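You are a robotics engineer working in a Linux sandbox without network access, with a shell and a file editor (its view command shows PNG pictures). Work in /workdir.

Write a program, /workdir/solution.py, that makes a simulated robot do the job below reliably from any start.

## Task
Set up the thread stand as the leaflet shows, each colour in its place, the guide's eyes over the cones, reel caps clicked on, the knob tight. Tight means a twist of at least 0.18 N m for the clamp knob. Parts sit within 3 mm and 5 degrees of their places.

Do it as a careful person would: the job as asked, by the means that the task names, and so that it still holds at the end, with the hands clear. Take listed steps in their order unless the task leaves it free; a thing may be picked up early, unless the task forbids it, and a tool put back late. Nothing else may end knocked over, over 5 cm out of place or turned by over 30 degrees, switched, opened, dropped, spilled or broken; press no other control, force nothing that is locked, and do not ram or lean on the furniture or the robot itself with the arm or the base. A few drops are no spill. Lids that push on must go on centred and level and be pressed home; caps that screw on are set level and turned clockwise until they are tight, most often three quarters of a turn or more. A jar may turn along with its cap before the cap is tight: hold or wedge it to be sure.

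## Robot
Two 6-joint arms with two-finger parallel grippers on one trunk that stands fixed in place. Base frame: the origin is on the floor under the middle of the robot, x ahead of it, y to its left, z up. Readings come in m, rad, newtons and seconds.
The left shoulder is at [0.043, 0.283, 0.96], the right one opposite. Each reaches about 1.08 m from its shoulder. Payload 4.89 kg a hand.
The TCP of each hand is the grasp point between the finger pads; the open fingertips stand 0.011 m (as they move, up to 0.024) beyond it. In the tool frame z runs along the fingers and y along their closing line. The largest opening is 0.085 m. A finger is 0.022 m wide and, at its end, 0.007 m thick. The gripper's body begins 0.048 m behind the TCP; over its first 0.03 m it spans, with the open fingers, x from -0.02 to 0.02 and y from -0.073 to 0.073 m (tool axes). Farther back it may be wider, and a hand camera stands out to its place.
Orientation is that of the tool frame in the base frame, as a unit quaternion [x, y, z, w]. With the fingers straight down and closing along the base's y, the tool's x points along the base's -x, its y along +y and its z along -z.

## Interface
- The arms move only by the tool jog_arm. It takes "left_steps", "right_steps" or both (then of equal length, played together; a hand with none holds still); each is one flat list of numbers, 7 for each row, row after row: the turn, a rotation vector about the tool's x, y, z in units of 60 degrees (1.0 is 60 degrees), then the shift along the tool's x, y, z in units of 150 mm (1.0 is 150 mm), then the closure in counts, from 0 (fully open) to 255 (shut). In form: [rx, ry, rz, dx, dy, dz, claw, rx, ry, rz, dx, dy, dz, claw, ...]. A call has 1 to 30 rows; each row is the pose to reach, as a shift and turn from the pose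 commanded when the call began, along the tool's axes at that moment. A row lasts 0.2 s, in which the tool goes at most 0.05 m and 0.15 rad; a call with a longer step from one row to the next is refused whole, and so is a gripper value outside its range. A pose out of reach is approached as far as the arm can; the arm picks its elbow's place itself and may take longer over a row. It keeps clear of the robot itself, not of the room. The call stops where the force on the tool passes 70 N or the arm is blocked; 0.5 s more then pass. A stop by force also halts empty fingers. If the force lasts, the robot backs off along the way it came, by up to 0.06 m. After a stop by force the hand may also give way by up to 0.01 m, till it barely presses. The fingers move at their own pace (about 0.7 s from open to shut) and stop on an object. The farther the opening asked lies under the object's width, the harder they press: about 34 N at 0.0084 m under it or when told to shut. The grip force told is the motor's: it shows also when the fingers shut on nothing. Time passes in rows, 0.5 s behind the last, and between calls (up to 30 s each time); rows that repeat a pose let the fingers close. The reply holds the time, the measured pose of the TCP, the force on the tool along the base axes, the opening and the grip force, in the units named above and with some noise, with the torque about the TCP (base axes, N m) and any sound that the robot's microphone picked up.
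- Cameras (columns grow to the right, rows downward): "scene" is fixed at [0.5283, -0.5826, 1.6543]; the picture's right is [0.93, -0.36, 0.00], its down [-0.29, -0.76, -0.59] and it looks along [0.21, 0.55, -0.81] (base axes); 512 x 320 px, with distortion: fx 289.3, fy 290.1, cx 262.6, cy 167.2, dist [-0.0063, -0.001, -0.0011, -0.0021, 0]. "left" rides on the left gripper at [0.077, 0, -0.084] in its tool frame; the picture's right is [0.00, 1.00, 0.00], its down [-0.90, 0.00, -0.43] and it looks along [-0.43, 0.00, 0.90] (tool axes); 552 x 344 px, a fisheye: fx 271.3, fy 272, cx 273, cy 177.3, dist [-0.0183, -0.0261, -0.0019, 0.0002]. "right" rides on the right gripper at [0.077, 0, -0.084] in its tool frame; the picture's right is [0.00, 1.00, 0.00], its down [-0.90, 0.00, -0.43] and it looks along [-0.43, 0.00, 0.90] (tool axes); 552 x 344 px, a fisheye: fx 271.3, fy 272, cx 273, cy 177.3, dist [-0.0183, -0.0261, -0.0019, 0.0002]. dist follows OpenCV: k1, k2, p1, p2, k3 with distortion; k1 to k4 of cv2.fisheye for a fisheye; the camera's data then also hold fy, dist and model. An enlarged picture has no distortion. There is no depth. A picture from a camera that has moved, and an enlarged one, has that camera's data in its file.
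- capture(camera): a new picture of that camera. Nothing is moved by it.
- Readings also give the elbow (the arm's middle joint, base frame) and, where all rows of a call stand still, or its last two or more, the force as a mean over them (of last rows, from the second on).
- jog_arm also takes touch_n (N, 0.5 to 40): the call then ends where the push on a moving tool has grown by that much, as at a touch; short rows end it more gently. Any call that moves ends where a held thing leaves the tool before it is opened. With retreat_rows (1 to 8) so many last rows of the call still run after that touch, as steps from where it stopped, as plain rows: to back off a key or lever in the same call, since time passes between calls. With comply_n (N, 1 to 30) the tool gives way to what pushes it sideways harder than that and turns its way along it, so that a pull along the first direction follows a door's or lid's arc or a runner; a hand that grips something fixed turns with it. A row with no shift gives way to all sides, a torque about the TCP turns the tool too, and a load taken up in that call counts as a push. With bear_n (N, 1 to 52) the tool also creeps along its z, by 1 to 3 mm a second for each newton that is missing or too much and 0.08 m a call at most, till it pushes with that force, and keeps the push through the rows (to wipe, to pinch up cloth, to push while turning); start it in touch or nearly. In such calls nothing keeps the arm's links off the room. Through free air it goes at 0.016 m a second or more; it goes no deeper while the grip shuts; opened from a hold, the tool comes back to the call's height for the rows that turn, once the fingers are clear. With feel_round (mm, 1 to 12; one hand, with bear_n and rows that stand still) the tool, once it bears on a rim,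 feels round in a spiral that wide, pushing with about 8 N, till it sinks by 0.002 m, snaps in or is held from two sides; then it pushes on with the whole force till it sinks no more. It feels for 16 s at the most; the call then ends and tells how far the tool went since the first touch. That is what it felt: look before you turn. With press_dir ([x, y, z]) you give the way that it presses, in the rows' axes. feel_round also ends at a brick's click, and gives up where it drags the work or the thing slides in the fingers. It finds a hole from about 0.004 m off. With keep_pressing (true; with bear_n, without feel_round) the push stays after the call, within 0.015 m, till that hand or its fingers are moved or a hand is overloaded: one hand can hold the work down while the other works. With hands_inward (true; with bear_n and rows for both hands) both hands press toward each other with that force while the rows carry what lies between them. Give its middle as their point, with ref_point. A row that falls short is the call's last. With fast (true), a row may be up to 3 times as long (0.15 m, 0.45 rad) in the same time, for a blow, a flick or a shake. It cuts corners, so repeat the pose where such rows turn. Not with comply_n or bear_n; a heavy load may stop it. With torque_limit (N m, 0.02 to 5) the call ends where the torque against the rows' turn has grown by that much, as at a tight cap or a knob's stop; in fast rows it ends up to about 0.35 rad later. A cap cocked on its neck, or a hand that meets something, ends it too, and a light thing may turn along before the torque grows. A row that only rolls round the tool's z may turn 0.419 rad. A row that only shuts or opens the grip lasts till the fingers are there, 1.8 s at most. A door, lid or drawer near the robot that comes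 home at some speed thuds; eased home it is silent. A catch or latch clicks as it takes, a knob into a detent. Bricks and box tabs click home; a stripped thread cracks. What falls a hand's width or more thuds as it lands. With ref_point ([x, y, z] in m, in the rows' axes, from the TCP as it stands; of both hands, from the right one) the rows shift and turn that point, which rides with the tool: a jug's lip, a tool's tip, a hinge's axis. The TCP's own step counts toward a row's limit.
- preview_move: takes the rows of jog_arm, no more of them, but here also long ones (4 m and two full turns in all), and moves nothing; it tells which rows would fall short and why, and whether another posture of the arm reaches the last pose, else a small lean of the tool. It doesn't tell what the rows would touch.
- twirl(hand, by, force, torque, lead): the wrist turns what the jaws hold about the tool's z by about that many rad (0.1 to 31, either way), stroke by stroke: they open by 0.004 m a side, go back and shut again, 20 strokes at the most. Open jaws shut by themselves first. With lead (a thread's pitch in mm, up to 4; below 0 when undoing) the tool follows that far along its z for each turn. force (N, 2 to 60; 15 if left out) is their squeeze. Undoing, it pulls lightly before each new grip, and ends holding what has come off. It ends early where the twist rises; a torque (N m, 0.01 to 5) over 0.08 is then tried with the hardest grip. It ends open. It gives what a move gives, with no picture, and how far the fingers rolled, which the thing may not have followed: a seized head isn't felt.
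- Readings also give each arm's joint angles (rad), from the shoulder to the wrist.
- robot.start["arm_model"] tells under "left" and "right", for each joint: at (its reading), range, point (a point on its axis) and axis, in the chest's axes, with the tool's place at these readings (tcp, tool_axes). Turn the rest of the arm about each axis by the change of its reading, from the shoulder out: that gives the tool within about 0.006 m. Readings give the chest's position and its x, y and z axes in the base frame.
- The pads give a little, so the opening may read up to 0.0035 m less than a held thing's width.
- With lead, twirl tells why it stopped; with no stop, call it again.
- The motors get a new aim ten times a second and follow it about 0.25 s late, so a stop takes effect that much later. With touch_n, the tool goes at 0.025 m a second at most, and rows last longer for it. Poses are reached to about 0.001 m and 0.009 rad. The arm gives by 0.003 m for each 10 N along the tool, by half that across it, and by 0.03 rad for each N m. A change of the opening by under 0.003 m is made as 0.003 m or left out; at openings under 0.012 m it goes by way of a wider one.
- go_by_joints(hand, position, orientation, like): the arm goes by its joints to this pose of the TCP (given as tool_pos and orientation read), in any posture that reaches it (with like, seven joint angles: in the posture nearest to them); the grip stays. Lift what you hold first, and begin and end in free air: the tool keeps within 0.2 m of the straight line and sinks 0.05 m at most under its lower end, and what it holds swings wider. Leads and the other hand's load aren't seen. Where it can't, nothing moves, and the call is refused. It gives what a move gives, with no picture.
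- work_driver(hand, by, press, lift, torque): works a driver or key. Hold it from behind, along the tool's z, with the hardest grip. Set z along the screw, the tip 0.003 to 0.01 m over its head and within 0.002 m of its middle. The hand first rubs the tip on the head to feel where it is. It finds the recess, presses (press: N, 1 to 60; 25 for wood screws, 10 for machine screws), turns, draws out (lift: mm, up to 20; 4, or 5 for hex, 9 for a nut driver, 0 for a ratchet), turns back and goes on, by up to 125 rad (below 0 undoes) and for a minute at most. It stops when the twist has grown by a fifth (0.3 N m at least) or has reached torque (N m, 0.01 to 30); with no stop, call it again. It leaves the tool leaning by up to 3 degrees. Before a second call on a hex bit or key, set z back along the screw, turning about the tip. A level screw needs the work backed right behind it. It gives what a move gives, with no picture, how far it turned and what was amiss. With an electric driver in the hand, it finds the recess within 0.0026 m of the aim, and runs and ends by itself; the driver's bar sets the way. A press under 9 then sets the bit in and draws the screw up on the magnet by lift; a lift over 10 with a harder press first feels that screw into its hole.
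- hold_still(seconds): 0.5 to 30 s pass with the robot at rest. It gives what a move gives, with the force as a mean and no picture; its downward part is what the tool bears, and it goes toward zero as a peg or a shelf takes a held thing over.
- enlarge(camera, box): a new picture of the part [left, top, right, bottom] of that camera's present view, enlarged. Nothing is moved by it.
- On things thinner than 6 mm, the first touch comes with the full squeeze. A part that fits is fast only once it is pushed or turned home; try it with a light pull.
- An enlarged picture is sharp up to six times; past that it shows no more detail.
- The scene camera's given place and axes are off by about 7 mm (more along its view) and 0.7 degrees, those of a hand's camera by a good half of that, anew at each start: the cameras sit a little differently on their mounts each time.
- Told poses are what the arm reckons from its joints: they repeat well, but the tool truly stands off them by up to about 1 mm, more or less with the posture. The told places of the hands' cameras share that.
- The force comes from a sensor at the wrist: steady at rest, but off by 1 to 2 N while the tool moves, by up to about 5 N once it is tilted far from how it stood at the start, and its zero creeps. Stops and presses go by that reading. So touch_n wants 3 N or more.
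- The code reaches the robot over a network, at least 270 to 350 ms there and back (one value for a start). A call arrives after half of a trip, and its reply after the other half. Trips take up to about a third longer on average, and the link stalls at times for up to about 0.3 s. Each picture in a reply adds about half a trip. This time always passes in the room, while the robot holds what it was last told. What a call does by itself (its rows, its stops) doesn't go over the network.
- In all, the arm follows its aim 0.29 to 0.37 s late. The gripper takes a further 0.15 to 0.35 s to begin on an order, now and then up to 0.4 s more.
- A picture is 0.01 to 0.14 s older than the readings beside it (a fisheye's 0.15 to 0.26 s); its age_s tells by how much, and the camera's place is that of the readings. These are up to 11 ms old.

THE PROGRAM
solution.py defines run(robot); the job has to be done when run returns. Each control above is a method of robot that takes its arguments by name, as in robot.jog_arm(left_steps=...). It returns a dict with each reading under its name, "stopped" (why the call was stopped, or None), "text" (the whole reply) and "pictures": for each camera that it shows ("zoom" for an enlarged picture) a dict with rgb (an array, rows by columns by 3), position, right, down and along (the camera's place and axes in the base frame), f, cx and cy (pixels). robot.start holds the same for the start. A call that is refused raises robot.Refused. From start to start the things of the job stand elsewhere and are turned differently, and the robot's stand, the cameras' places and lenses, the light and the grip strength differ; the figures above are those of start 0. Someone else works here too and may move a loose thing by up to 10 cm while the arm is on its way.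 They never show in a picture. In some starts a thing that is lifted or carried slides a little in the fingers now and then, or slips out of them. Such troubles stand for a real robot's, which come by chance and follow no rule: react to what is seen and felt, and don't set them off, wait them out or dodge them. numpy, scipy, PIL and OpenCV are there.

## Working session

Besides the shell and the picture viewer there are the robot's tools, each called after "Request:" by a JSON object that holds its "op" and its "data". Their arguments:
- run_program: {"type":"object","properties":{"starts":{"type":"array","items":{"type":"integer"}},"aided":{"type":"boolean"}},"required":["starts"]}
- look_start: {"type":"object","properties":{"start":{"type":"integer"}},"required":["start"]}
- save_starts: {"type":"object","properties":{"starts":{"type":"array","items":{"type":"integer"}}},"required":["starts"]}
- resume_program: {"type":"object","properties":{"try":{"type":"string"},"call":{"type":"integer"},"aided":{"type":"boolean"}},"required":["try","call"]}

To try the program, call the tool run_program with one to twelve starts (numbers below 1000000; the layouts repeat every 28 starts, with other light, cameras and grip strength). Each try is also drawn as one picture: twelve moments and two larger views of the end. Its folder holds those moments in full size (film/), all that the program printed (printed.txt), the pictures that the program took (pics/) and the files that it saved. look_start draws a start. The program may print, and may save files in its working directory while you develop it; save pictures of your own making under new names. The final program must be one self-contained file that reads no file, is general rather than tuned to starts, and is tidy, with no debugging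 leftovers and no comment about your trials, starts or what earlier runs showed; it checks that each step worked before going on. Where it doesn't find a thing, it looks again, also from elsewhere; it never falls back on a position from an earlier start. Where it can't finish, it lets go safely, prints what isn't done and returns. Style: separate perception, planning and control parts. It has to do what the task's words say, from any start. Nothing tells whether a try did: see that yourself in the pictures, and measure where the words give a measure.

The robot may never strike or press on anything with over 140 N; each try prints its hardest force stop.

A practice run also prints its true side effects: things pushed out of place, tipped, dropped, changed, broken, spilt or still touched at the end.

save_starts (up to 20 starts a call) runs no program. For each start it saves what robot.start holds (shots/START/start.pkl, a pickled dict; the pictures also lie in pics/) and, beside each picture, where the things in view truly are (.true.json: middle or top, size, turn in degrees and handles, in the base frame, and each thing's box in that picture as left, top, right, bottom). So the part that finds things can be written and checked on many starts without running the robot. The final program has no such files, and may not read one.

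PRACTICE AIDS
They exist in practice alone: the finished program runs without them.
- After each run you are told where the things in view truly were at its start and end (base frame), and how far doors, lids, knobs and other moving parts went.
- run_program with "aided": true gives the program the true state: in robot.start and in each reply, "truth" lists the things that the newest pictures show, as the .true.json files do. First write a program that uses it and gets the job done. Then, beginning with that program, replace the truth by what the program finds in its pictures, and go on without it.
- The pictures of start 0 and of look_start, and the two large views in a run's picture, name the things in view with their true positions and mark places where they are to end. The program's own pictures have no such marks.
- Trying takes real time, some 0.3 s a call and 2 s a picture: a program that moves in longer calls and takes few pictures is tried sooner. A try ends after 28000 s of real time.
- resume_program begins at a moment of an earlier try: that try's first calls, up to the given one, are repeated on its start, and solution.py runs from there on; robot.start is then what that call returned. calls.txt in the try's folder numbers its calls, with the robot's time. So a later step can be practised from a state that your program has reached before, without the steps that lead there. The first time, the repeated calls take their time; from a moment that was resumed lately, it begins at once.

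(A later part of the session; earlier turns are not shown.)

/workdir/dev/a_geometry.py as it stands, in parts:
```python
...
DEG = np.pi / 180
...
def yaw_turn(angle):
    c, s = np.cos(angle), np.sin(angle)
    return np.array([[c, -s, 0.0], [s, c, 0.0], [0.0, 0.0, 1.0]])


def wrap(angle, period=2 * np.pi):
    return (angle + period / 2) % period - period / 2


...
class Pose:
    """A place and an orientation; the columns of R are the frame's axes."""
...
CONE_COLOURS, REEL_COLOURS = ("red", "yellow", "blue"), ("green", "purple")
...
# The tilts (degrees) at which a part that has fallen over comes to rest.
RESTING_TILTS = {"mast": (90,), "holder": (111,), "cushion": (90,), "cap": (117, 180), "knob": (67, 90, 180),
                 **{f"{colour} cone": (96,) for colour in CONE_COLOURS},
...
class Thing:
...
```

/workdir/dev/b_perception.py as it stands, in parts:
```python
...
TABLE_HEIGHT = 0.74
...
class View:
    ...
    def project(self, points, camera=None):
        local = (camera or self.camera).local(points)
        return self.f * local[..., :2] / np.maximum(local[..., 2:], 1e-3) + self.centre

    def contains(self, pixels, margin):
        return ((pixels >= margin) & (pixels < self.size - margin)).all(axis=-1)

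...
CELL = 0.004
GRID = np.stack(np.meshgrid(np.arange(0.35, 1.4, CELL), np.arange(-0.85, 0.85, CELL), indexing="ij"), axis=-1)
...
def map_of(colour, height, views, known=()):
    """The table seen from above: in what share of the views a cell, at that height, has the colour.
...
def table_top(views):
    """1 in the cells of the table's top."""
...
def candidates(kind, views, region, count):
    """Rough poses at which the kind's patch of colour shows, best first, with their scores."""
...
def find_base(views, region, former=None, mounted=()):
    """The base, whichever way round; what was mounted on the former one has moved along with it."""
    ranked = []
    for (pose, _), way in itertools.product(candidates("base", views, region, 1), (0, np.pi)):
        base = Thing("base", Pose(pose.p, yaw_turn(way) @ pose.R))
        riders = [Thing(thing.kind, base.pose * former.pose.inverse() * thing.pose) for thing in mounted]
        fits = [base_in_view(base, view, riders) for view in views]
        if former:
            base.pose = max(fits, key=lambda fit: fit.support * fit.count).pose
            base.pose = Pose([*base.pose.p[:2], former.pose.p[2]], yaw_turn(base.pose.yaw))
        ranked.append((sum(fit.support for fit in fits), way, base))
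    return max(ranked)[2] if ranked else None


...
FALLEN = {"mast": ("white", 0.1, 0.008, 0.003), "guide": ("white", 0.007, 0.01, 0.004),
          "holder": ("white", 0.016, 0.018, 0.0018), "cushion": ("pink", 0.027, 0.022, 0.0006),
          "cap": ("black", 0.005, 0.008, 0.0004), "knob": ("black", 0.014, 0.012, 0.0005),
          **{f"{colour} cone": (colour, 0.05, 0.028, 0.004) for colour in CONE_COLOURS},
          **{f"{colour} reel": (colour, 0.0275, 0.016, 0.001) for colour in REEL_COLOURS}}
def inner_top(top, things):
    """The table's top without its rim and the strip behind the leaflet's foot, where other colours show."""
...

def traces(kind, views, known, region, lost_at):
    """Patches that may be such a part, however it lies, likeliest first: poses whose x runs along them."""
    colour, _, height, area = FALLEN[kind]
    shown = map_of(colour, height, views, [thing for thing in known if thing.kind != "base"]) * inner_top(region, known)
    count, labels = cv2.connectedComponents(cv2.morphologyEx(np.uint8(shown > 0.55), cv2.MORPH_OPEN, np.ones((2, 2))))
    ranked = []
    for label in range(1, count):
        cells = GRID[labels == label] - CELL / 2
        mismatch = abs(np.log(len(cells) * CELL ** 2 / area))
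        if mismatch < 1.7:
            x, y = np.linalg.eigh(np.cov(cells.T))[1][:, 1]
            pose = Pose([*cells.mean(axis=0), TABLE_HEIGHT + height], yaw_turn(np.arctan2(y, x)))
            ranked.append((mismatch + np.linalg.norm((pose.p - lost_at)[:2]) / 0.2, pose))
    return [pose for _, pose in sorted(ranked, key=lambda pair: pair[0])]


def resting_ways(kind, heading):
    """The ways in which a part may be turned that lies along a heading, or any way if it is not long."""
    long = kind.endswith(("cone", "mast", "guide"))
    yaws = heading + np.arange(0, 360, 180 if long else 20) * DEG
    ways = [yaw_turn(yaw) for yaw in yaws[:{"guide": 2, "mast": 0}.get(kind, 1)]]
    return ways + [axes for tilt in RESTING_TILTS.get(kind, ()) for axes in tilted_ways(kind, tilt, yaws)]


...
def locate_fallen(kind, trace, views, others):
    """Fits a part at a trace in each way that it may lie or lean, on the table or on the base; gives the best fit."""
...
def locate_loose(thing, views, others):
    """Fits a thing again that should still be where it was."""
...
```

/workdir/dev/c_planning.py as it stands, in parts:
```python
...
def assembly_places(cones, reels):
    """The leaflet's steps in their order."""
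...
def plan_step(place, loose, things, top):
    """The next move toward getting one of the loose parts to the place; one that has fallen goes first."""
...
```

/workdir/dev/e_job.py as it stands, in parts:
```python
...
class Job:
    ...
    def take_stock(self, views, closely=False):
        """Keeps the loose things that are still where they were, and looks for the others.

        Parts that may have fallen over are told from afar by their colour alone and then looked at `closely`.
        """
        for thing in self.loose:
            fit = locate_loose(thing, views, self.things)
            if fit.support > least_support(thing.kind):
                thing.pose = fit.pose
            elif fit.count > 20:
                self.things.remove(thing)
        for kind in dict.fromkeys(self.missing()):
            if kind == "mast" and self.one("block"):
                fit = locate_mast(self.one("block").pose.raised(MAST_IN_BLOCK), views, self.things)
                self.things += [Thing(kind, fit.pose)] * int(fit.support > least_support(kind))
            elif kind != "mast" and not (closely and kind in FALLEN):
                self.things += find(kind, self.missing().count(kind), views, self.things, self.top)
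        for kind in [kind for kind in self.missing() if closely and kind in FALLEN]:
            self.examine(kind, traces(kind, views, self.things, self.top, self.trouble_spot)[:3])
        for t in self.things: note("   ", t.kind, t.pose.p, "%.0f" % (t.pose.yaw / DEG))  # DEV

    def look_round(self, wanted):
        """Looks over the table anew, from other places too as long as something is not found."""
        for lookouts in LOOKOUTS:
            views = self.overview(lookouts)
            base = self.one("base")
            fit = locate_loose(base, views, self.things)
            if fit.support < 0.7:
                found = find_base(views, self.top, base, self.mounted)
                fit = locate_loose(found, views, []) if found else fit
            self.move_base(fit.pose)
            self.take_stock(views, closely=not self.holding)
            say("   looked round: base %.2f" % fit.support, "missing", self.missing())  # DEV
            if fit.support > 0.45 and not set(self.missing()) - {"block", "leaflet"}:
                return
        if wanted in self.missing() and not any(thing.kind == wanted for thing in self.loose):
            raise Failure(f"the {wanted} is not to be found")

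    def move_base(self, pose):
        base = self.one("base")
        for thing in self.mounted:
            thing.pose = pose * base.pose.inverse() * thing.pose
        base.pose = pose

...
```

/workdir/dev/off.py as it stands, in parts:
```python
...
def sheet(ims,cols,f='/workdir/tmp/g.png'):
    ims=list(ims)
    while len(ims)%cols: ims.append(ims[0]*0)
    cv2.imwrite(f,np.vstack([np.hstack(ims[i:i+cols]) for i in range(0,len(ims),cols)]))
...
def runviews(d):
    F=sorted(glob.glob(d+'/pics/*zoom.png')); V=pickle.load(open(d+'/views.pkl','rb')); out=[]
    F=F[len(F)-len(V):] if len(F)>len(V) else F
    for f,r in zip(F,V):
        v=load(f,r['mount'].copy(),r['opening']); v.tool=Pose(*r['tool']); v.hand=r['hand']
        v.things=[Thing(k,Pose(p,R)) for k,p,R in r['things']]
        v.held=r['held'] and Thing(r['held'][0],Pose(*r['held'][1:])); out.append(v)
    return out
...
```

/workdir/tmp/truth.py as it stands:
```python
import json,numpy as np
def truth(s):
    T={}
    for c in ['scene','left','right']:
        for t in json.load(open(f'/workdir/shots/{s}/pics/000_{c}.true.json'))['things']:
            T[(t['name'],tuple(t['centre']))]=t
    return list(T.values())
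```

```bash
cd /workdir; cp -r dev tmp/dev_0822; python - <<'E'
p='dev/b_perception.py'; s=open(p).read()
a=s.index('def traces('); b=s.index('def resting_ways')
s=s[:a]+'''def patches_in(shown, narrowest, kind, lost_at):
    """The patches of a map that are about as large as such a part, likeliest first: poses whose x runs along them."""
    _, _, height, area = FALLEN[kind]
    solid = cv2.morphologyEx(np.uint8(shown > 0.55), cv2.MORPH_OPEN, np.ones((narrowest, narrowest)))
    count, labels = cv2.connectedComponents(solid)
    ranked = []
    for label in range(1, count):
        cells = GRID[labels == label] - CELL / 2
        mismatch = abs(np.log(len(cells) * CELL ** 2 / area))
        if mismatch < 1.7:
            x, y = np.linalg.eigh(np.cov(cells.T))[1][:, 1]
            pose = Pose([*cells.mean(axis=0), TABLE_HEIGHT + height], yaw_turn(np.arctan2(y, x)))
            ranked.append((mismatch + np.linalg.norm((pose.p - lost_at)[:2]) / 0.2, pose))
    return [pose for _, pose in sorted(ranked, key=lambda pair: pair[0])]


def traces(kind, views, known, top, lost_at):
    """Where such a part may be, however it lies: where its colour shows, else where any unknown thing does."""
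    colour, _, height, _ = FALLEN[kind]
    region = inner_top(top, known)
    coloured = map_of(colour, height, views, [thing for thing in known if thing.kind != "base"])
    found = patches_in(coloured * region, 2, kind, lost_at)[:3]
    outlined = patches_in(map_of(None, height, views, known) * cv2.erode(region, np.ones((9, 9))), 4, kind, lost_at)
    return found + [pose for pose in outlined if all(np.linalg.norm(pose.p - seen.p) > 0.04 for seen in found)][:2]


'''+s[b:]
s=s.replace('''    """The base, whichever way round; what was mounted on the former one has moved along with it."""
    ranked = []
    for (pose, _), way in itertools.product(candidates("base", views, region, 1), (0, np.pi)):
        base = Thing("base", Pose(pose.p, yaw_turn(way) @ pose.R))
''','''    """The base, whichever way round at first; later it has been shifted, along with what was mounted on it."""
    ranked = []
    for (pose, _), way in itertools.product(candidates("base", views, region, 1), (0, np.pi)):
        base = Thing("base", Pose(pose.p, yaw_turn(way) @ pose.R))
        if former and abs(wrap(base.pose.yaw - former.pose.yaw)) > np.pi / 2:
            continue
''')
open(p,'w').write(s)
p='dev/a_geometry.py'; s=open(p).read()
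s=s.replace('"cushion": (90,), "cap": (117, 180), "knob": (67, 90, 180),','"cushion": (90, 180), "cap": (117, 180), "knob": (67, 90, 180),')
open(p,'w').write(s)
p='dev/e_job.py'; s=open(p).read()
s=s.replace('self.top, self.trouble_spot)[:3])','self.top, self.trouble_spot))')
s=s.replace('''                fit = locate_loose(found, views, []) if found else fit
''','''                if found:
                    self.move_base(found.pose)
                    fit = locate_loose(base, views, self.things)
''')
open(p,'w').write(s)
E
grep -n RESTING_TILTS dev/*.py; cat dev/c_planning.py
```

```text
dev/a_geometry.py:310:RESTING_TILTS = {"mast": (90,), "holder": (111,), "cushion": (90, 180), "cap": (117, 180), "knob": (67, 90, 180),
dev/b_perception.py:486:    return ways + [axes for tilt in RESTING_TILTS.get(kind, ()) for axes in tilted_ways(kind, tilt, yaws)]
dev/c_planning.py:387:    points, tilt = skin_and_shade(others), RESTING_TILTS[part.kind][0] * DEG


# ======================================================================================
# Planning
# ======================================================================================

ARM_AXIS, SHOULDER_HEIGHT = np.array([0.06, 0.42]), 0.96
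UPPER_ARM, FOREARM, WRIST_ASIDE, WRIST_LINK, TOOL_LENGTH = 0.425, 0.392, 0.134, 0.1, 0.242
ROLL_LIMIT = 2.95
WIDE_SPARE, NARROW_SPARE = 0.016, 0.008  # how much wider than a part the fingers open
LIFT, HOVER = 0.04, 0.016  # how far a part is lifted at first, and how far over its host it is looked at


class Posture:
    """The arm's shape for a tool pose: the reach that it has to spare, its wrist's roll, its links."""

    def __init__(self, hand, tool):
        side, along = SIDE[hand], tool.R[:, 2]
        shoulder = np.array([ARM_AXIS[0], side * ARM_AXIS[1], SHOULDER_HEIGHT])
        wrist = tool.p - TOOL_LENGTH * along
        x, y, _ = wrist - shoulder
        self.heading = np.arctan2(y, x) + side * np.arcsin(WRIST_ASIDE / max(np.hypot(x, y), 0.2))
        outward, aside = yaw_turn(self.heading).T[:2]
        link = unit(np.cross(along, aside))
        joint = wrist - WRIST_LINK * link
        out, high = (joint - shoulder) @ outward, joint[2] - shoulder[2]
        span = np.hypot(out, high)
        self.spare = min(UPPER_ARM + FOREARM - span, span - 0.22)
        self.roll = np.arctan2(tool.R[:, 0] @ np.cross(along, link), -tool.R[:, 0] @ link)
        cosine = (span ** 2 + UPPER_ARM ** 2 - FOREARM ** 2) / (2 * span * UPPER_ARM)
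        rise = np.arctan2(high, out) + np.arccos(np.clip(cosine, -1, 1))
        elbow = shoulder + UPPER_ARM * (np.cos(rise) * outward + np.sin(rise) * UP)
        forearm_end = joint + side * WRIST_ASIDE * aside
        self.links = [(tool.p - 0.14 * along, wrist - 0.015 * along, 0.042), (wrist, joint - 0.015 * link, 0.047),
                      (joint, forearm_end + side * 0.01 * aside, 0.055), (forearm_end, elbow, 0.052)]

    def holds(self, spare):
        return self.spare >= spare and abs(self.roll) <= ROLL_LIMIT


class Body:
    """The hand at one opening, with what it holds (a thing whose pose is in the tool frame)."""

    def __init__(self, hand, opening, held=None):
        bricks = finger_bricks(opening) + HAND_BODY
        self.hand, self.held = hand, held
        self.centres = np.array([brick.centre for brick in bricks])
        self.halves = np.array([brick.half for brick in bricks])
        self.corners = np.vstack([brick.corners() for brick in bricks])

    def room(self, tool, points, posture=None):
        """The gap between the hand, the arm and the load on one side and points on the other."""
        local = tool.local(points)
        gaps = [0.05]
        near = local[(np.abs(local - [0.02, 0, -0.05]) < 0.125).all(axis=1)]
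        if len(near):
            gaps.append(box_distance(np.abs(near[:, None] - self.centres) - self.halves).min())
        for start, end, radius in (posture or Posture(self.hand, tool)).links:
            low = min(start[2], end[2]) - radius
            gaps.append(low - TABLE_HEIGHT)
            high = points[points[:, 2] > low - 0.05]
            if len(high):
                share = np.clip((high - start) @ (end - start) / ((end - start) ** 2).sum(), 0, 1)
                gaps.append(np.linalg.norm(high - start - share[:, None] * (end - start), axis=1).min() - radius)
        if self.held and len(points):
            gaps.append(self.held.distance(local).min())
        return min(gaps)

    def depth(self, tool):
        """How far the lowest point of the hand or its load hangs under the TCP."""
        points = np.vstack([self.corners, self.held.skin()]) if self.held else self.corners
        return -(points @ tool.R[2]).min()


def skin_of(things):
    return np.vstack([np.zeros((0, 3))] + [thing.skin() for thing in things])


def skin_and_shade(things):
    """The skin, and the space under what hangs high: the hand cannot come straight down there."""
    points = skin_of(things)
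    high = skin_of(thing for thing in things if thing.pose.p[2] > TABLE_HEIGHT + 0.15)[::3]
    return np.vstack([points] + [high - depth * UP for depth in np.arange(0.025, 0.19, 0.025)])


@dataclass(frozen=True)
class Grip:
    """Where a part is held. The tool's axis crosses the part's at `crossing`; the tips stay over `floor`."""
    width: float
    floor: float
    crossing: float
    azimuths: tuple = None
    offset: float = 0.0
    cost: float = 0.0
    spare: float = WIDE_SPARE

    @property
    def point(self):
        return np.array([self.offset, 0, self.crossing])

    @property
    def to_take(self):
        return self.width + self.spare

    @property
    def to_leave(self):
        return self.width + NARROW_SPARE

    def narrowed(self):
        """The same grip for a crowded place."""
        return replace(self, spare=NARROW_SPARE, cost=self.cost + 5)

    def tool(self, azimuth, lean):
        """The tool's pose in the part's frame."""
        axes = tool_axes(azimuth, lean)
        beyond = (self.crossing - self.floor - PAD_HALF_WIDTH * abs(np.sin(lean))) / np.cos(lean)
        return Pose(self.point + (beyond - fingertip(self.width)) * axes[:, 2], axes)


ACROSS_Y, ACROSS_X = (0, np.pi), (np.pi / 2, -np.pi / 2)
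GRIPS = {
    "mast": [Grip(0.010, 0.148, 0.168, ACROSS_Y), Grip(0.016, 0.148, 0.168, ACROSS_X, cost=0.3)],
    "holder": [Grip(0.022, 0.0365, 0.047)],
    **{f"{colour} cone": [Grip(0.024, 0.098, 0.109)] for colour in CONE_COLOURS},
    **{f"{colour} reel": [Grip(0.030, 0.035, 0.048)] for colour in REEL_COLOURS},
    "cap": [Grip(0.015, 0.0037, 0.014)],
    "cushion": [Grip(0.040, 0.010, 0.021)],
    "guide": [Grip(0.018, 0.002, 0.013, ACROSS_Y, offset, cost=(offset / 0.03) ** 2)
              for offset in (0.018, -0.018, 0.04, -0.04, 0.065, -0.065)],
    "knob": [Grip(0.028, 0.010, 0.021)],
}
KNOB_GRIP = Grip(0.028, 0.012, 0.023)  # while it is screwed down, from its seat
PERIODS = {"mast": np.pi, "guide": 2 * np.pi}  # the turn after which a part that is not round is the same again
# How far under its host's top a part has to get to be on it; a cap is pressed on from the top.
BITES = {"cushion": 0.0035, "knob": 0.002, "cap": -0.004}
AZIMUTHS = np.arange(0, 360, 10) * DEG
LEANS = sorted(np.arange(-55, 56, 5) * DEG, key=abs)


@dataclass
class Station:
    """A way to stand at a part: the tool's pose in the part's frame and what it costs."""
    cost: float
    tool: Pose


def station(body, part, tool_in_part, rise, points, to_beat=np.inf):
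    """Judges one tool pose at a part, from which the hand must be able to go up by `rise`."""
    tool = part.pose * tool_in_part
    low, high = Posture(body.hand, tool), Posture(body.hand, tool.raised(rise))
    spare = min(low.spare, high.spare)
    if not (low.holds(0.012) and high.holds(0.012)):
        return None
    cost = (max(0.04 - spare, 0) / 0.02) ** 2 + 0.1 * (low.roll / np.pi) ** 2 + 4 * max(abs(low.roll) - 2.7, 0)
    if cost >= to_beat:
        return None
    lowest = tool.p[2] - body.depth(tool)
    room = body.room(tool, points[points[:, 2] > lowest - 0.001], low)
    if room < 0.002 or body.room(tool, part.skin(), low) < 0.0003 or lowest < TABLE_HEIGHT:
        return None
    cost += (max(0.018 - room, 0) / 0.007) ** 2
    return Station(cost, tool_in_part) if cost < to_beat else None


def best_station(body, part, tools, rise, points):
    best = None
    for tool in tools:
        best = station(body, part, tool, rise, points, best.cost if best else np.inf) or best
    return best


def foot_sight(tool_in_part):
    """The angle, from the fingers' way toward the camera's side, at which the camera sees the part's foot."""
    x, _, z = tool_in_part.inverse().p - CAMERA_PLACE
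    return np.arctan2(x, z)


@dataclass(eq=False)
class Place:
    """Where a part goes: its foot's pose on a host (None: the table), and how far over that it meets the host."""
    kind: str
    host: str
    seat: Pose
    rise: float = 0.0

    def pose(self, things):
        hosts = [thing for thing in things if thing.kind == self.host]
        return hosts[0].pose * self.seat if hosts else self.seat

    @property
    def hover(self):
        """How high over its seat a part arrives; the mast can sink far in the fingers on its way."""
        return self.rise + HOVER + 0.02 * (self.kind == "mast")


def assembly_places(cones, reels):
    """The leaflet's steps in their order."""
    def on_base(kind, at, seat, entry):
        return Place(kind, "base", Pose([*at, seat]), entry - seat)

    return ([on_base("mast", SOCKET, PLATE_TOP, SOCKET_TOP)]
            + [on_base("holder", pin, PLATE_TOP, CONE_PIN_TOP) for pin in CONE_PINS]
            + [on_base(f"{colour} cone", pin, PLATE_TOP + HOLDER_FLANGE, CONE_PIN_TOP)
               for colour, pin in zip(cones, CONE_PINS)]
            + [on_base(f"{colour} reel", pin, PLATE_TOP, REEL_PIN_TOP) for colour, pin in zip(reels, REEL_PINS)]
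            + [on_base("cap", pin, PLATE_TOP + REEL_TOP, REEL_PIN_TOP) for pin in REEL_PINS]
            + [on_base("cushion", RING, PLATE_TOP, RING_TOP),
               Place("guide", "mast", Pose(MAST_SHOULDER * UP), MAST_LENGTH - MAST_SHOULDER),
               Place("knob", "guide", Pose(GUIDE_TOP * UP), MAST_LENGTH - MAST_SHOULDER - GUIDE_TOP)])


@dataclass
class Plan:
    """How a part is taken and set down; it is let go `drop` over its place and slides down the rest."""
    cost: float
    part: Thing
    place: Place
    hand: str
    grip: Grip
    take: Pose
    put: Pose
    drop: float

    @property
    def turning(self):
        """Whether a toppled part is only turned over on the table."""
        return self.part.toppled and not self.place.host


def cheapest(plans):
    return min(filter(None, plans), key=lambda plan: plan.cost, default=None)


def ways_round(kind, tool_in_part):
    """The tool poses, in the part's frame, that hold it alike."""
    yaws = np.arange(0, 6, PERIODS[kind]) if kind in PERIODS else AZIMUTHS
    return [Pose(R=yaw_turn(yaw)) * tool_in_part for yaw in yaws]


def plan_put(hand, grip, tool_in_part, place, drop, things, points):
    """The best way round in which to set down a part that is held so."""
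    goal = Thing(place.kind, place.pose(things).raised(drop))
    return best_station(Body(hand, grip.to_leave), goal, ways_round(place.kind, tool_in_part),
                        place.rise - drop + HOVER, points)


def plan_transfer(part, place, things, drop=0.0):
    """The cheapest way to bring a part to a place in one grip."""
    points = skin_and_shade([thing for thing in things if thing is not part])
    best = None
    for crowded, lean, grip, hand in itertools.product((False, True), LEANS, GRIPS[part.kind], HANDS):
        grip = grip.narrowed() if crowded else grip
        cost = grip.cost + (lean / (28 * DEG)) ** 2 + drop / 0.0075
        if (best and cost >= best.cost) or foot_sight(grip.tool(0, lean)) > 7 * DEG:
            continue
        for azimuth in grip.azimuths or (0,):
            tool = grip.tool(azimuth, lean)
            put = plan_put(hand, grip, tool, place, drop, things, points)
            take = put and best_station(Body(hand, grip.to_take), part,
                                        [tool] if grip.azimuths else ways_round(part.kind, tool), LIFT, points)
            if take:
                best = cheapest([best, Plan(cost + take.cost + put.cost, part, place, hand, grip,
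                                            take.tool, put.tool, drop)])
    return best


def free_spots(part, things, top, count=4):
    """Places on the table, near the part and within reach of both arms, with room for the hand round them."""
    free = cv2.erode(top, np.ones((21, 21) if part.toppled else (3, 3)))
    points = skin_of(thing for thing in things if thing is not part)
    cells = np.clip(np.round((points[:, :2] - GRID[0, 0]) / CELL).astype(int), 0, np.array(top.shape) - 1)
    free[cells[:, 0], cells[:, 1]] = 0
    radius = BOUNDS[part.kind].half[:2 + part.toppled].max()
    room = CELL * cv2.distanceTransform(np.uint8(free), cv2.DIST_L2, 5) - radius
    reach = np.hypot(GRID[..., 0] - ARM_AXIS[0], np.abs(GRID[..., 1]) + ARM_AXIS[1])
    cost = (20 * np.maximum(0.06 - room, 0) + 10 * np.maximum(reach - 0.82, 0)
            + np.linalg.norm(GRID - part.pose.p[:2], axis=-1) + np.where(room < 0.02, np.inf, 0))
    for _ in range(count):
        cell = np.unravel_index(cost.argmin(), cost.shape)
        if not np.isfinite(cost[cell]):
            return
        for yaw in np.arange(4 if part.kind == "guide" else 1) * np.pi / 2:
            yield Place(part.kind, None, Pose([*GRID[cell], TABLE_HEIGHT], yaw_turn(yaw)))
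        cost[np.linalg.norm(GRID - GRID[cell], axis=-1) < 0.09] = np.inf


# How a toppled part is held, and the tilt (degrees) from which it settles upright when it is let go.
RIGHTING = {"mast": (Grip(0.016, 0, 0.125), 0), "holder": (Grip(0.0225, 0, 0.046), 36),
            "cushion": (Grip(0.040, 0, 0.012), 20), "cap": (Grip(0.028, 0, 0.0015), 40),
            "knob": (Grip(0.028, 0, 0.018), 4),
            **{f"{colour} cone": (Grip(0.050, 0, 0.06), 6) for colour in CONE_COLOURS},
            **{f"{colour} reel": (Grip(0.028, 0, 0.0275), 6) for colour in REEL_COLOURS}}


# Further grips for a part that lies awkwardly: across it at other places, and from end to end.
OTHER_GRIPS = {"holder": [Grip(0.056, 0, 0.002)],
               **{f"{colour} cone": [Grip(0.055, 0, 0.03), Grip(0.045, 0, 0.08), Grip(0.024, 0, 0.107, cost=4)]
                  for colour in CONE_COLOURS},
               **{f"{colour} reel": [Grip(0.03, 0, 0.008), Grip(0.03, 0, 0.047)] for colour in REEL_COLOURS}}
LENGTHS = {"holder": 0.05, "cushion": 0.037, "knob": 0.024, **{f"{colour} reel": 0.055 for colour in REEL_COLOURS}}


def lean_cost(tool):
    return ((np.pi - tool.tilt) / (35 * DEG)) ** 2


def toppled_grips(part, heading, awkward):
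    """Grips for a toppled part whose top has that heading, each with the line along which the fingers close."""
    grips = [RIGHTING[part.kind][0]] + OTHER_GRIPS.get(part.kind, []) * awkward
    if part.kind == "mast":
        width = 0.010 if abs(part.pose.R[2, 0]) > 0.7 else 0.016
        grips = [Grip(width, 0, grips[0].crossing + shift, cost=abs(shift) / 0.03)
                 for shift in (0, 0.035, -0.035, -0.07, -0.1)[:5 if awkward else 2]]
    cants = (0, -15, 15, -30, 30) if awkward else (0,)
    holds = [(replace(grip, cost=grip.cost + abs(cant) / 7), (yaw_turn(heading) @ turn([cant * DEG, 0, 0]))[:, 1])
             for grip, cant in itertools.product(grips, cants)]
    if awkward and part.kind in LENGTHS and part.pose.R[2, 2] > -0.5:
        holds.append((Grip(LENGTHS[part.kind], 0, LENGTHS[part.kind] / 2, cost=2), part.pose.R[:, 2]))
    return holds + [(grip.narrowed(), closing) for grip, closing in holds if awkward]


def toppled_grasps(part, points, awkward):
    """Ways to take a toppled part, cheapest first: plans that lack their end, and the heading of the part's top."""
    axis, floor = part.pose.R[:, 2], part.skin()[:, 2].min() + 0.0012
    headings = AZIMUTHS[::3] if axis[2] < -0.95 else [np.arctan2(axis[1], axis[0])]
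    holds = [(heading, *hold) for heading in headings for hold in toppled_grips(part, heading, awkward)]
    grasps = []
    for (heading, grip, closing), hand, side in itertools.product(holds, HANDS, (1, -1)):
        body, point, tip = Body(hand, grip.to_take), part.pose.apply(grip.point), fingertip(grip.width)
        level = unit(np.cross(side * closing, -UP))
        for lean in LEANS:
            axes = np.column_stack([level, side * closing, np.cross(level, side * closing)]) @ turn([0, lean, 0])
            depth = max(body.depth(Pose(R=axes)), Body(hand, grip.width).depth(Pose(R=axes)))
            deepest = tip - (point[2] - depth - floor) / axes[2, 2]
            for beyond in {min(deepest, past) for past in (0.009, 0.003, -0.001)[:2 + awkward] if deepest > -0.004}:
                tool = Pose(point + (beyond - tip) * axes[:, 2], axes)
                take = station(body, part, part.pose.inverse() * tool, LIFT / (1 + awkward), points)
                if take:
                    cost = grip.cost + take.cost + lean_cost(tool) + (0.009 - beyond) / 0.008
                    grasps.append((Plan(cost, part, None, hand, grip, take.tool, take.tool, 0.0), heading))
    return sorted(grasps, key=lambda pair: pair[0].cost)[:60 if awkward else None]


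def plan_turning(grasps, goals, points):
    """The cheapest way to leave a toppled part at one of the goals: (spot, heading, tilt, cost)."""
    best = None
    for grasp, heading in grasps:
        part, body = grasp.part, Body(grasp.hand, grasp.grip.to_leave)
        headed = yaw_turn(-heading) @ part.pose.R
        upright = turn([0, -np.arctan2(headed[0, 2], headed[2, 2]), 0]) @ headed
        for tilt in {goal[2] for goal in goals}:
            lying = resting(part.kind, turn([0, tilt, 0]) @ upright, BOUNDS[part.kind].centre, np.zeros(2), 0.0)
            tool = lying * grasp.take
            drop = max(body.depth(tool) - tool.p[2] + 0.001, 0)
            own_cost = grasp.cost + lean_cost(tool) + (drop / 0.004) ** 2
            for spot, yaw, _, extra in (goal for goal in goals if goal[2] == tilt):
                cost = own_cost + extra
                if drop > 0.01 or tool.R[2, 2] > -0.5 or (best and cost >= best.cost):
                    continue
                seat = Pose(spot, yaw_turn(yaw)) * lying.raised(drop)
                put = station(body, Thing(part.kind, seat), grasp.take, LIFT, points)
                if put:
                    best = cheapest([best, replace(grasp, cost=cost + put.cost, place=Place(part.kind, None, seat))])
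    return best


def plan_righting(grasps, place, spots, things):
    """The cheapest way to stand a toppled part up in one grip: the mast in its socket, others on a spot."""
    points = skin_and_shade(things)
    if place.kind != "mast":
        tilts = np.linspace(0, RIGHTING[place.kind][1], 3) * DEG
        return plan_turning(grasps, [(spot, yaw, tilt, 0.7 * (tilt / tilts[-1]) ** 2)
                                     for spot in spots for yaw in AZIMUTHS[::2] for tilt in tilts], points)
    plans = []
    for grasp, _ in grasps:
        square = np.abs(grasp.take.R[:, 1]).max() > 0.99
        steep = grasp.take.R[2, 2] < -0.55 and foot_sight(grasp.take) < 7 * DEG
        put = square and steep and plan_put(grasp.hand, grasp.grip, grasp.take, place, 0.0, things, points)
        if put:
            plans.append(replace(grasp, cost=grasp.cost + put.cost + lean_cost(put.tool), place=place, put=put.tool))
    return cheapest(plans)


def plan_recovery(part, place, things, top, awkward=False):
    """The next move for a toppled part: standing it up, or else laying it where that can be done."""
    others = [thing for thing in things if thing is not part]
    points, tilt = skin_and_shade(others), RESTING_TILTS[part.kind][0] * DEG
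    spots = [spot.seat.p for spot in free_spots(part, things, top)]
    grasps = toppled_grasps(part, points, awkward)
    best = plan_righting(grasps, place, spots, others)
    if best and best.cost < 10:
        return best
    for spot, yaw in itertools.product(spots[:3], AZIMUTHS[::4]):
        first = plan_turning(grasps, [(spot, yaw, tilt, 0.0), (spot, yaw, max(tilt, 100 * DEG), 1.0)], points)
        if first and not (best and 0.5 * first.cost + 6 >= best.cost):
            laid = Thing(part.kind, first.place.seat)
            onward = plan_righting(toppled_grasps(laid, points, False), place, [spot], others)
            best = cheapest([best, onward and replace(first, cost=0.5 * first.cost + onward.cost + 2)])
    return best if best or awkward else plan_recovery(part, place, things, top, awkward=True)


def plan_fitting(parts, place, things, top):
    """The cheapest way to bring one of the upright parts to its place: at once, or else to a better spot first."""
    drops = (0, 0.02) if place.kind.endswith(("reel", "holder")) else (0,)

    def direct(part, others):
        return cheapest(plan_transfer(part, place, others, drop) for drop in drops)

    best = cheapest(direct(part, things) for part in parts)
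    if place.kind == "mast" or (best and best.cost < 5):
        return best
    for part in parts:
        for spot in free_spots(part, things, top):
            onward = direct(Thing(part.kind, spot.seat), [thing for thing in things if thing is not part])
            first = onward and plan_transfer(part, spot, things)
            if first:
                best = cheapest([best, replace(first, cost=0.5 * first.cost + onward.cost + 2)])
    return best


def plan_clearing(parts, loose, things, top):
    """A way to put aside the loose part that stands nearest to one of the parts, and so may be in the way."""
    gaps = [(min(other.distance(part.skin()).min() for part in parts), other) for other in loose
            if other not in parts and other.kind in GRIPS and other.kind != "mast" and not other.toppled]
    for gap, other in sorted(gaps, key=lambda pair: pair[0]):
        for spot in free_spots(other, things, top) if gap < 0.045 else ():
            plan = plan_transfer(other, spot, things)
            if plan:
                return plan
    return None


def plan_step(place, loose, things, top):
    """The next move toward getting one of the loose parts to the place; one that has fallen goes first."""
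    parts = [part for part in loose if part.kind == place.kind]
    for part in parts:
        recovery = part.toppled and part.kind in RIGHTING and plan_recovery(part, place, things, top)
        if recovery:
            return recovery
    upright = [part for part in parts if not part.toppled]
    on_base = [part for part in upright if part.pose.p[2] > TABLE_HEIGHT + 0.3 * PLATE_TOP]
    return parts and (plan_fitting(on_base, place, things, top) or plan_fitting(upright, place, things, top)
                      or plan_clearing(parts, loose, things, top))


def replan_put(plan, held, place, things, top):
    """A new way to set down a part that is in the fingers already: at its place, or else on the table."""
    tool_in_part, points = held.pose.inverse(), skin_and_shade(things)
    goals = [(place, 0.0), (place, plan.drop)] if place and place.kind == held.kind else []
    if held.kind != "mast" or not goals:
        goals += [(spot, 0.0) for spot in free_spots(plan.part, things, top)]
    for goal, drop in goals:
        put = plan_put(plan.hand, plan.grip, tool_in_part, goal, drop, things, points)
        if put:
            return replace(plan, place=goal, put=put.tool, drop=drop)
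    raise Setback(f"there is no way to set the {held.kind} down")


@dataclass
class Strokes:
    """How the knob is screwed down: from this tool pose (in the knob's frame), clockwise by `sweep`."""
    cost: float
    hand: str
    tool: Pose
    sweep: float


def plan_strokes(knob, things):
    """The hand and the lean with which the knob can be turned far in each stroke."""
    points = skin_of(thing for thing in things if thing.kind not in ("knob", "mast"))
    knob, grip, options = Thing("knob", Pose(knob.pose.p)), KNOB_GRIP, []
    for hand, lean in itertools.product(HANDS, np.arange(0, 46, 5) * DEG):
        body = Body(hand, grip.to_take)
        stations = [station(body, knob, grip.tool(azimuth, lean), LIFT, points) for azimuth in AZIMUTHS]
        for first, steps in itertools.product(range(len(stations)), range(4, 16)):
            swept = [stations[first - i] for i in range(steps + 1)]
            if all(swept):
                sweep = steps * AZIMUTHS[1]
                cost = max(s.cost for s in swept) + (lean / (35 * DEG)) ** 2 + np.pi / sweep
                options.append(Strokes(cost, hand, swept[0].tool, sweep))
    return cheapest(options)


def glide(start, goal, pace=0.045, spin=None):
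    """Poses along a straight way, a row apart. The tool turns about the vertical by `spin` in all."""
    if spin is None:
        spin = wrap(azimuth_of(goal) - azimuth_of(start))
    rest = turn_vector(yaw_turn(-spin) @ goal.R @ start.R.T)
    angle = np.hypot(spin, np.linalg.norm(rest)) if abs(rest[2]) < 0.02 else abs(spin) + np.linalg.norm(rest)
    count = int(np.ceil(max(np.linalg.norm(goal.p - start.p) / pace, angle / 0.135, 1e-6)))
    return [Pose(start.p + share * (goal.p - start.p), yaw_turn(share * spin) @ turn(share * rest) @ start.R)
            for share in np.arange(1, count + 1) / count]


def within_reach(hand, tool, spare=0.008):
    """The pose, drawn back toward the shoulder as far as the arm needs."""
    inward = unit(np.array([ARM_AXIS[0], SIDE[hand] * ARM_AXIS[1], tool.p[2]]) - tool.p)
    for _ in range(6):
        missing = spare - Posture(hand, tool).spare
        if missing <= 0:
            break
        tool = tool.shifted((missing + 0.001) * inward)
    return tool


def route_margin(body, start, poses, points):
    """By how much a way keeps the gap that it should: a small one straight over its ends, else a wide one."""
    ends = [(end, min(0.5 * body.room(end, points), 0.004)) for end in (start, poses[-1])]
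    margin, last, roll = np.inf, start, Posture(body.hand, start).roll
    for pose in poses:
        for tool in glide(last, pose, 0.016):
            posture = Posture(body.hand, tool)
            if posture.spare < 0.002 or abs(posture.roll) > ROLL_LIMIT + 0.07 or abs(posture.roll - roll) > 1:
                return -np.inf
            wanted = min([0.022] + [gap + 0.5 * np.linalg.norm((tool.p - end.p)[:2])
                                    + 0.1 * np.linalg.norm(tool.R - end.R) for end, gap in ends])
            margin, roll = min(margin, body.room(tool, points, posture) - wanted), posture.roll
        last = pose
    return margin


def plan_route(body, start, goal, things, headroom):
    """A way up, across and down again; across, nothing hangs lower than `headroom` over the table."""
    points = skin_of(things)
    lowest = TABLE_HEIGHT + headroom + max(body.depth(start), body.depth(goal))
    short = wrap(azimuth_of(goal) - azimuth_of(start))
    best = (-0.012, None)
    for extra in (0, 0.03, 0.06, 0.1, 0.14, 0.19):
        over_start, over_goal = (end.raised(max(lowest + extra - end.p[2], 0)) for end in (start, goal))
        for spin in (short, short - np.copysign(2 * np.pi, short)):
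            legs = (glide(start, over_start, 0.03) + [over_start] + glide(over_start, over_goal, 0.042, spin)
                    + [over_goal] + glide(over_goal, goal, 0.03))
            poses = [within_reach(body.hand, pose) for pose in legs]
            margin = route_margin(body, start, poses, points)
            if margin >= 0:
                return poses
            if margin > best[0]:
                best = (margin, poses)
    if best[1] is None:
        raise Setback("there is no free way for the hand")
    return best[1]


def viewpoint(target, distance, azimuth, lean):
    """The tool pose from which the camera has `target` in the middle of what the hand leaves free."""
    axes = tool_axes(azimuth, lean)
    sight = np.array([-np.sin(16 * DEG), 0, np.cos(16 * DEG)])
    return Pose(target - axes @ (CAMERA_PLACE + distance * sight), axes)


def vantage_points(hand, target, things, subject=None):
    """Two tool poses, well apart, with a close view of `target` that nothing but the subject blocks."""
    body, points, options = Body(hand, WIDEST), skin_and_shade(things), []
    for distance, lean, azimuth in itertools.product((0.25, 0.31, 0.39), np.array([10, -5, 25]) * DEG, AZIMUTHS[::2]):
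        tool = viewpoint(target, distance, azimuth, lean)
        posture, sight = Posture(hand, tool), unit(tool.apply(CAMERA_PLACE) - target)
        if posture.holds(0.02) and body.room(tool, points, posture) > 0.03:
            ray = target + np.arange(0.02, distance, 0.006)[:, None] * sight
            gap = min(thing.distance(ray).min() for thing in things if thing is not subject)
            cost = distance / 0.08 + abs(lean - 10 * DEG) + 0.2 * abs(posture.roll) + max(0.02 - gap, 0) / 0.005
            options.append((cost, sight, tool))
    chosen = []
    for _, sight, tool in sorted(options, key=lambda option: option[0]):
        if all(sight @ other < np.cos(27 * DEG) for other, _ in chosen):
            chosen.append((sight, tool))
    return [tool for _, tool in chosen[:2]]


def descent(top, bottom, marks):
    """Heights, a row apart, that pass the marks slowly."""
    heights = [top]
    while heights[-1] > bottom:
        near = min(abs(heights[-1] - mark) for mark in marks) < 0.008
        heights.append(max(heights[-1] - (0.0016 if near else 0.005), bottom))
    return heights[1:]


def search_pattern(azimuth):
    """Level shifts: none, then two rings. Those along the camera's view, where a picture tells least, come first."""
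    shifts = [np.zeros(3)]
    for radius, count in ((0.0012, 6), (0.0023, 12)):
        angles = sorted(np.arange(count) * 360 / count - 180, key=lambda angle: min(angle % 180, -angle % 180))
        shifts += [radius * yaw_turn(azimuth + angle * DEG)[:, 0] for angle in angles]
    return shifts
```

```bash
cd /workdir; grep -n -i -E "cushion|SETBACK|examined|looked" runs/028_start9/log.txt | tail -50; cat > tmp/t59.py <<'E'
exec(open('/workdir/dev/off.py').read())
import time
for d,j,kind,lost in (('028_start9',80,'cushion',(.64,-.02,.8)),('028_start9',84,'cushion',(.64,-.02,.8)),('028_start9',88,'cushion',(.64,-.02,.8)),('025_start5',17,'holder',(.7,0,.8)),('021_start139',82,'cap',(.7,0,.8)),('025_start25',7,'holder',(.7,0,.8))):
    V=runviews('/workdir/runs/'+d); top=table_top(V[:4]); th=V[min(j+4,len(V)-1)].things
    t=time.time(); T=traces(kind,V[j:j+4],th,top,np.array(lost))
    print(d,j,[p.p[:2].round(3) for p in T],'%.1f'%(time.time()-t))
    if d=='028_start9':
        fit=locate_fallen(kind,T[0],V[j:j+4],th); print(fit.support,fit.count,fit.pose.p,fit.pose.tilt/DEG)
        part=Thing(kind,fit.pose)
        place=[p for p in assembly_places(CONE_COLOURS,REEL_COLOURS) if p.kind==kind][0]
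        t=time.time(); pl=plan_step(place,[part],th+[part],top)
        print(pl and (pl.cost,pl.hand,pl.grip,pl.place.seat.tilt/DEG),time.time()-t)
E
python tmp/t59.py
```

```text
23:    cushion [ 0.916  -0.3156  0.7399] 0
46:    cushion [ 0.9189 -0.3154  0.7402] 0
57:SETBACK the mast is not where it was
80:    cushion [ 0.9188 -0.3156  0.7405] 0
84:SAY    looked round: base 0.93 missing ['mast']
106:    cushion [ 0.9186 -0.3159  0.7408] 0
111:SAY    looked round: base 0.93 missing []
169:SETBACK there is no free way for the hand
190:    cushion [ 0.9188 -0.3155  0.7407] 0
196:SAY    looked round: base 0.85 missing []
278:SETBACK the left arm was stopped: stopped in row 5 (left hand): the held thing left the tool; the commanded pose is now the measured one
295:SAY    examined yellow cone sup 0.98 251 [0.776  0.4919 0.7387] tilt 0
303:    cushion [ 0.9187 -0.3155  0.7404] 0
313:SAY    looked round: base 0.82 missing []
439:SETBACK the base is not where it was
454:    cushion [ 0.9191 -0.3157  0.7399] 0
466:SAY    looked round: base 0.61 missing []
506:== cushion right cost 4.6 Grip(width=0.04, floor=0.01, crossing=0.021, azimuths=None, offset=0.0, cost=0.0, spare=0.016) 0.0 None
509:refit cushion sup 0.92 n 80 shift [-1.6  0.3 -0.4] turn [0. 0. 0.]
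512:refit cushion sup 0.86 n 71 shift [-0.2  0.1  0.7] turn [0. 0. 0.]
520:held cushion sup 0.98 n 43 shift [-0.1 -0.3  0.9] turn [-0. -0.  0.] in tool [ 0.2 -0.2 -0.9]
526:SAY staged cushion r0 tries 0 h 1.0>1.0
527:== cushion left cost 2.6 Grip(width=0.04, floor=0.01, crossing=0.021, azimuths=None, offset=0.0, cost=0.0, spare=0.016) 0 base
531:refit cushion sup 0.93 n 78 shift [ 0.9  0.1 -0.5] turn [0. 0. 0.]
534:refit cushion sup 0.89 n 73 shift [ 0.1 -0.7  0.5] turn [0. 0. 0.]
540:SETBACK the left arm was stopped: stopped in row 10 (left hand): the held thing left the tool; the commanded pose is now the measured one
567:SAY    looked round: base 0.91 missing ['cushion']
593:SAY    looked round: base 0.86 missing ['cushion']
619:SAY    looked round: base 0.84 missing ['cushion']
028_start9 80 [array([ 0.645, -0.019])] 0.6
0.90499395 275 [ 0.6437 -0.0294  0.7502] 17.707084290008236
(np.float64(2.7547282053283495), 'left', Grip(width=0.04, floor=0.01, crossing=0.021, azimuths=None, offset=0.0, cost=0.0, spare=0.016), np.float64(0.0)) 2.3506290912628174
028_start9 84 [array([ 0.645, -0.018])] 0.5
0.9451314 157 [ 0.6377 -0.02    0.7523] 10.372797342381677
(np.float64(2.7171263216483474), 'left', Grip(width=0.04, floor=0.01, crossing=0.021, azimuths=None, offset=0.0, cost=0.0, spare=0.016), np.float64(0.0)) 2.4801907539367676
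028_start9 88 [array([ 0.643, -0.019]), array([ 1.252, -0.28 ])] 0.5
0.8580722 249 [ 0.6427 -0.0282  0.7511] 11.566402691700503
(np.float64(2.7171903896332528), 'left', Grip(width=0.04, floor=0.01, crossing=0.021, azimuths=None, offset=0.0, cost=0.0, spare=0.016), np.float64(0.0)) 2.497642755508423
025_start5 17 [array([0.766, 0.173]), array([ 1.246, -0.328])] 0.6
021_start139 82 [array([ 0.854, -0.157]), array([ 1.042, -0.004]), array([ 1.038, -0.026])] 0.5
025_start25 7 [] 0.4
```

```bash
cd /workdir; ls runs/028_start9; grep -i cushion runs/028_start9/*.txt | grep -v log.txt | head; cat > tmp/t60.py <<'E'
exec(open('/workdir/dev/off.py').read())
V=runviews('/workdir/runs/028_start9'); th=V[84].things
ims=[]
for v in V[80:92]:
    u=v.project(np.array([.641,-.022,.76]))
    if v.contains(u,30):
        x,y=u.astype(int); im=(v.rgb[:,:,::-1]*255).astype(np.uint8)
        ims.append(cv2.resize(cv2.getRectSubPix(im,(100,100),(float(x),float(y))),(300,300),interpolation=cv2.INTER_CUBIC))
sheet(ims,4)
E
python tmp/t60.py
```

```text
calls.txt
film
film.png
log.txt
pics
printed.txt
solution.py
views.pkl
runs/028_start9/printed.txt:cushion: the left arm was stopped: stopped in row 10 (left hand): the held thing left the tool; the commanded pose is now the measured one
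runs/028_start9/printed.txt:Stopped: the cushion is not to be found. Not done: fit the cushion, fit the guide, fit the knob, tighten the knob, straighten the guide.
```

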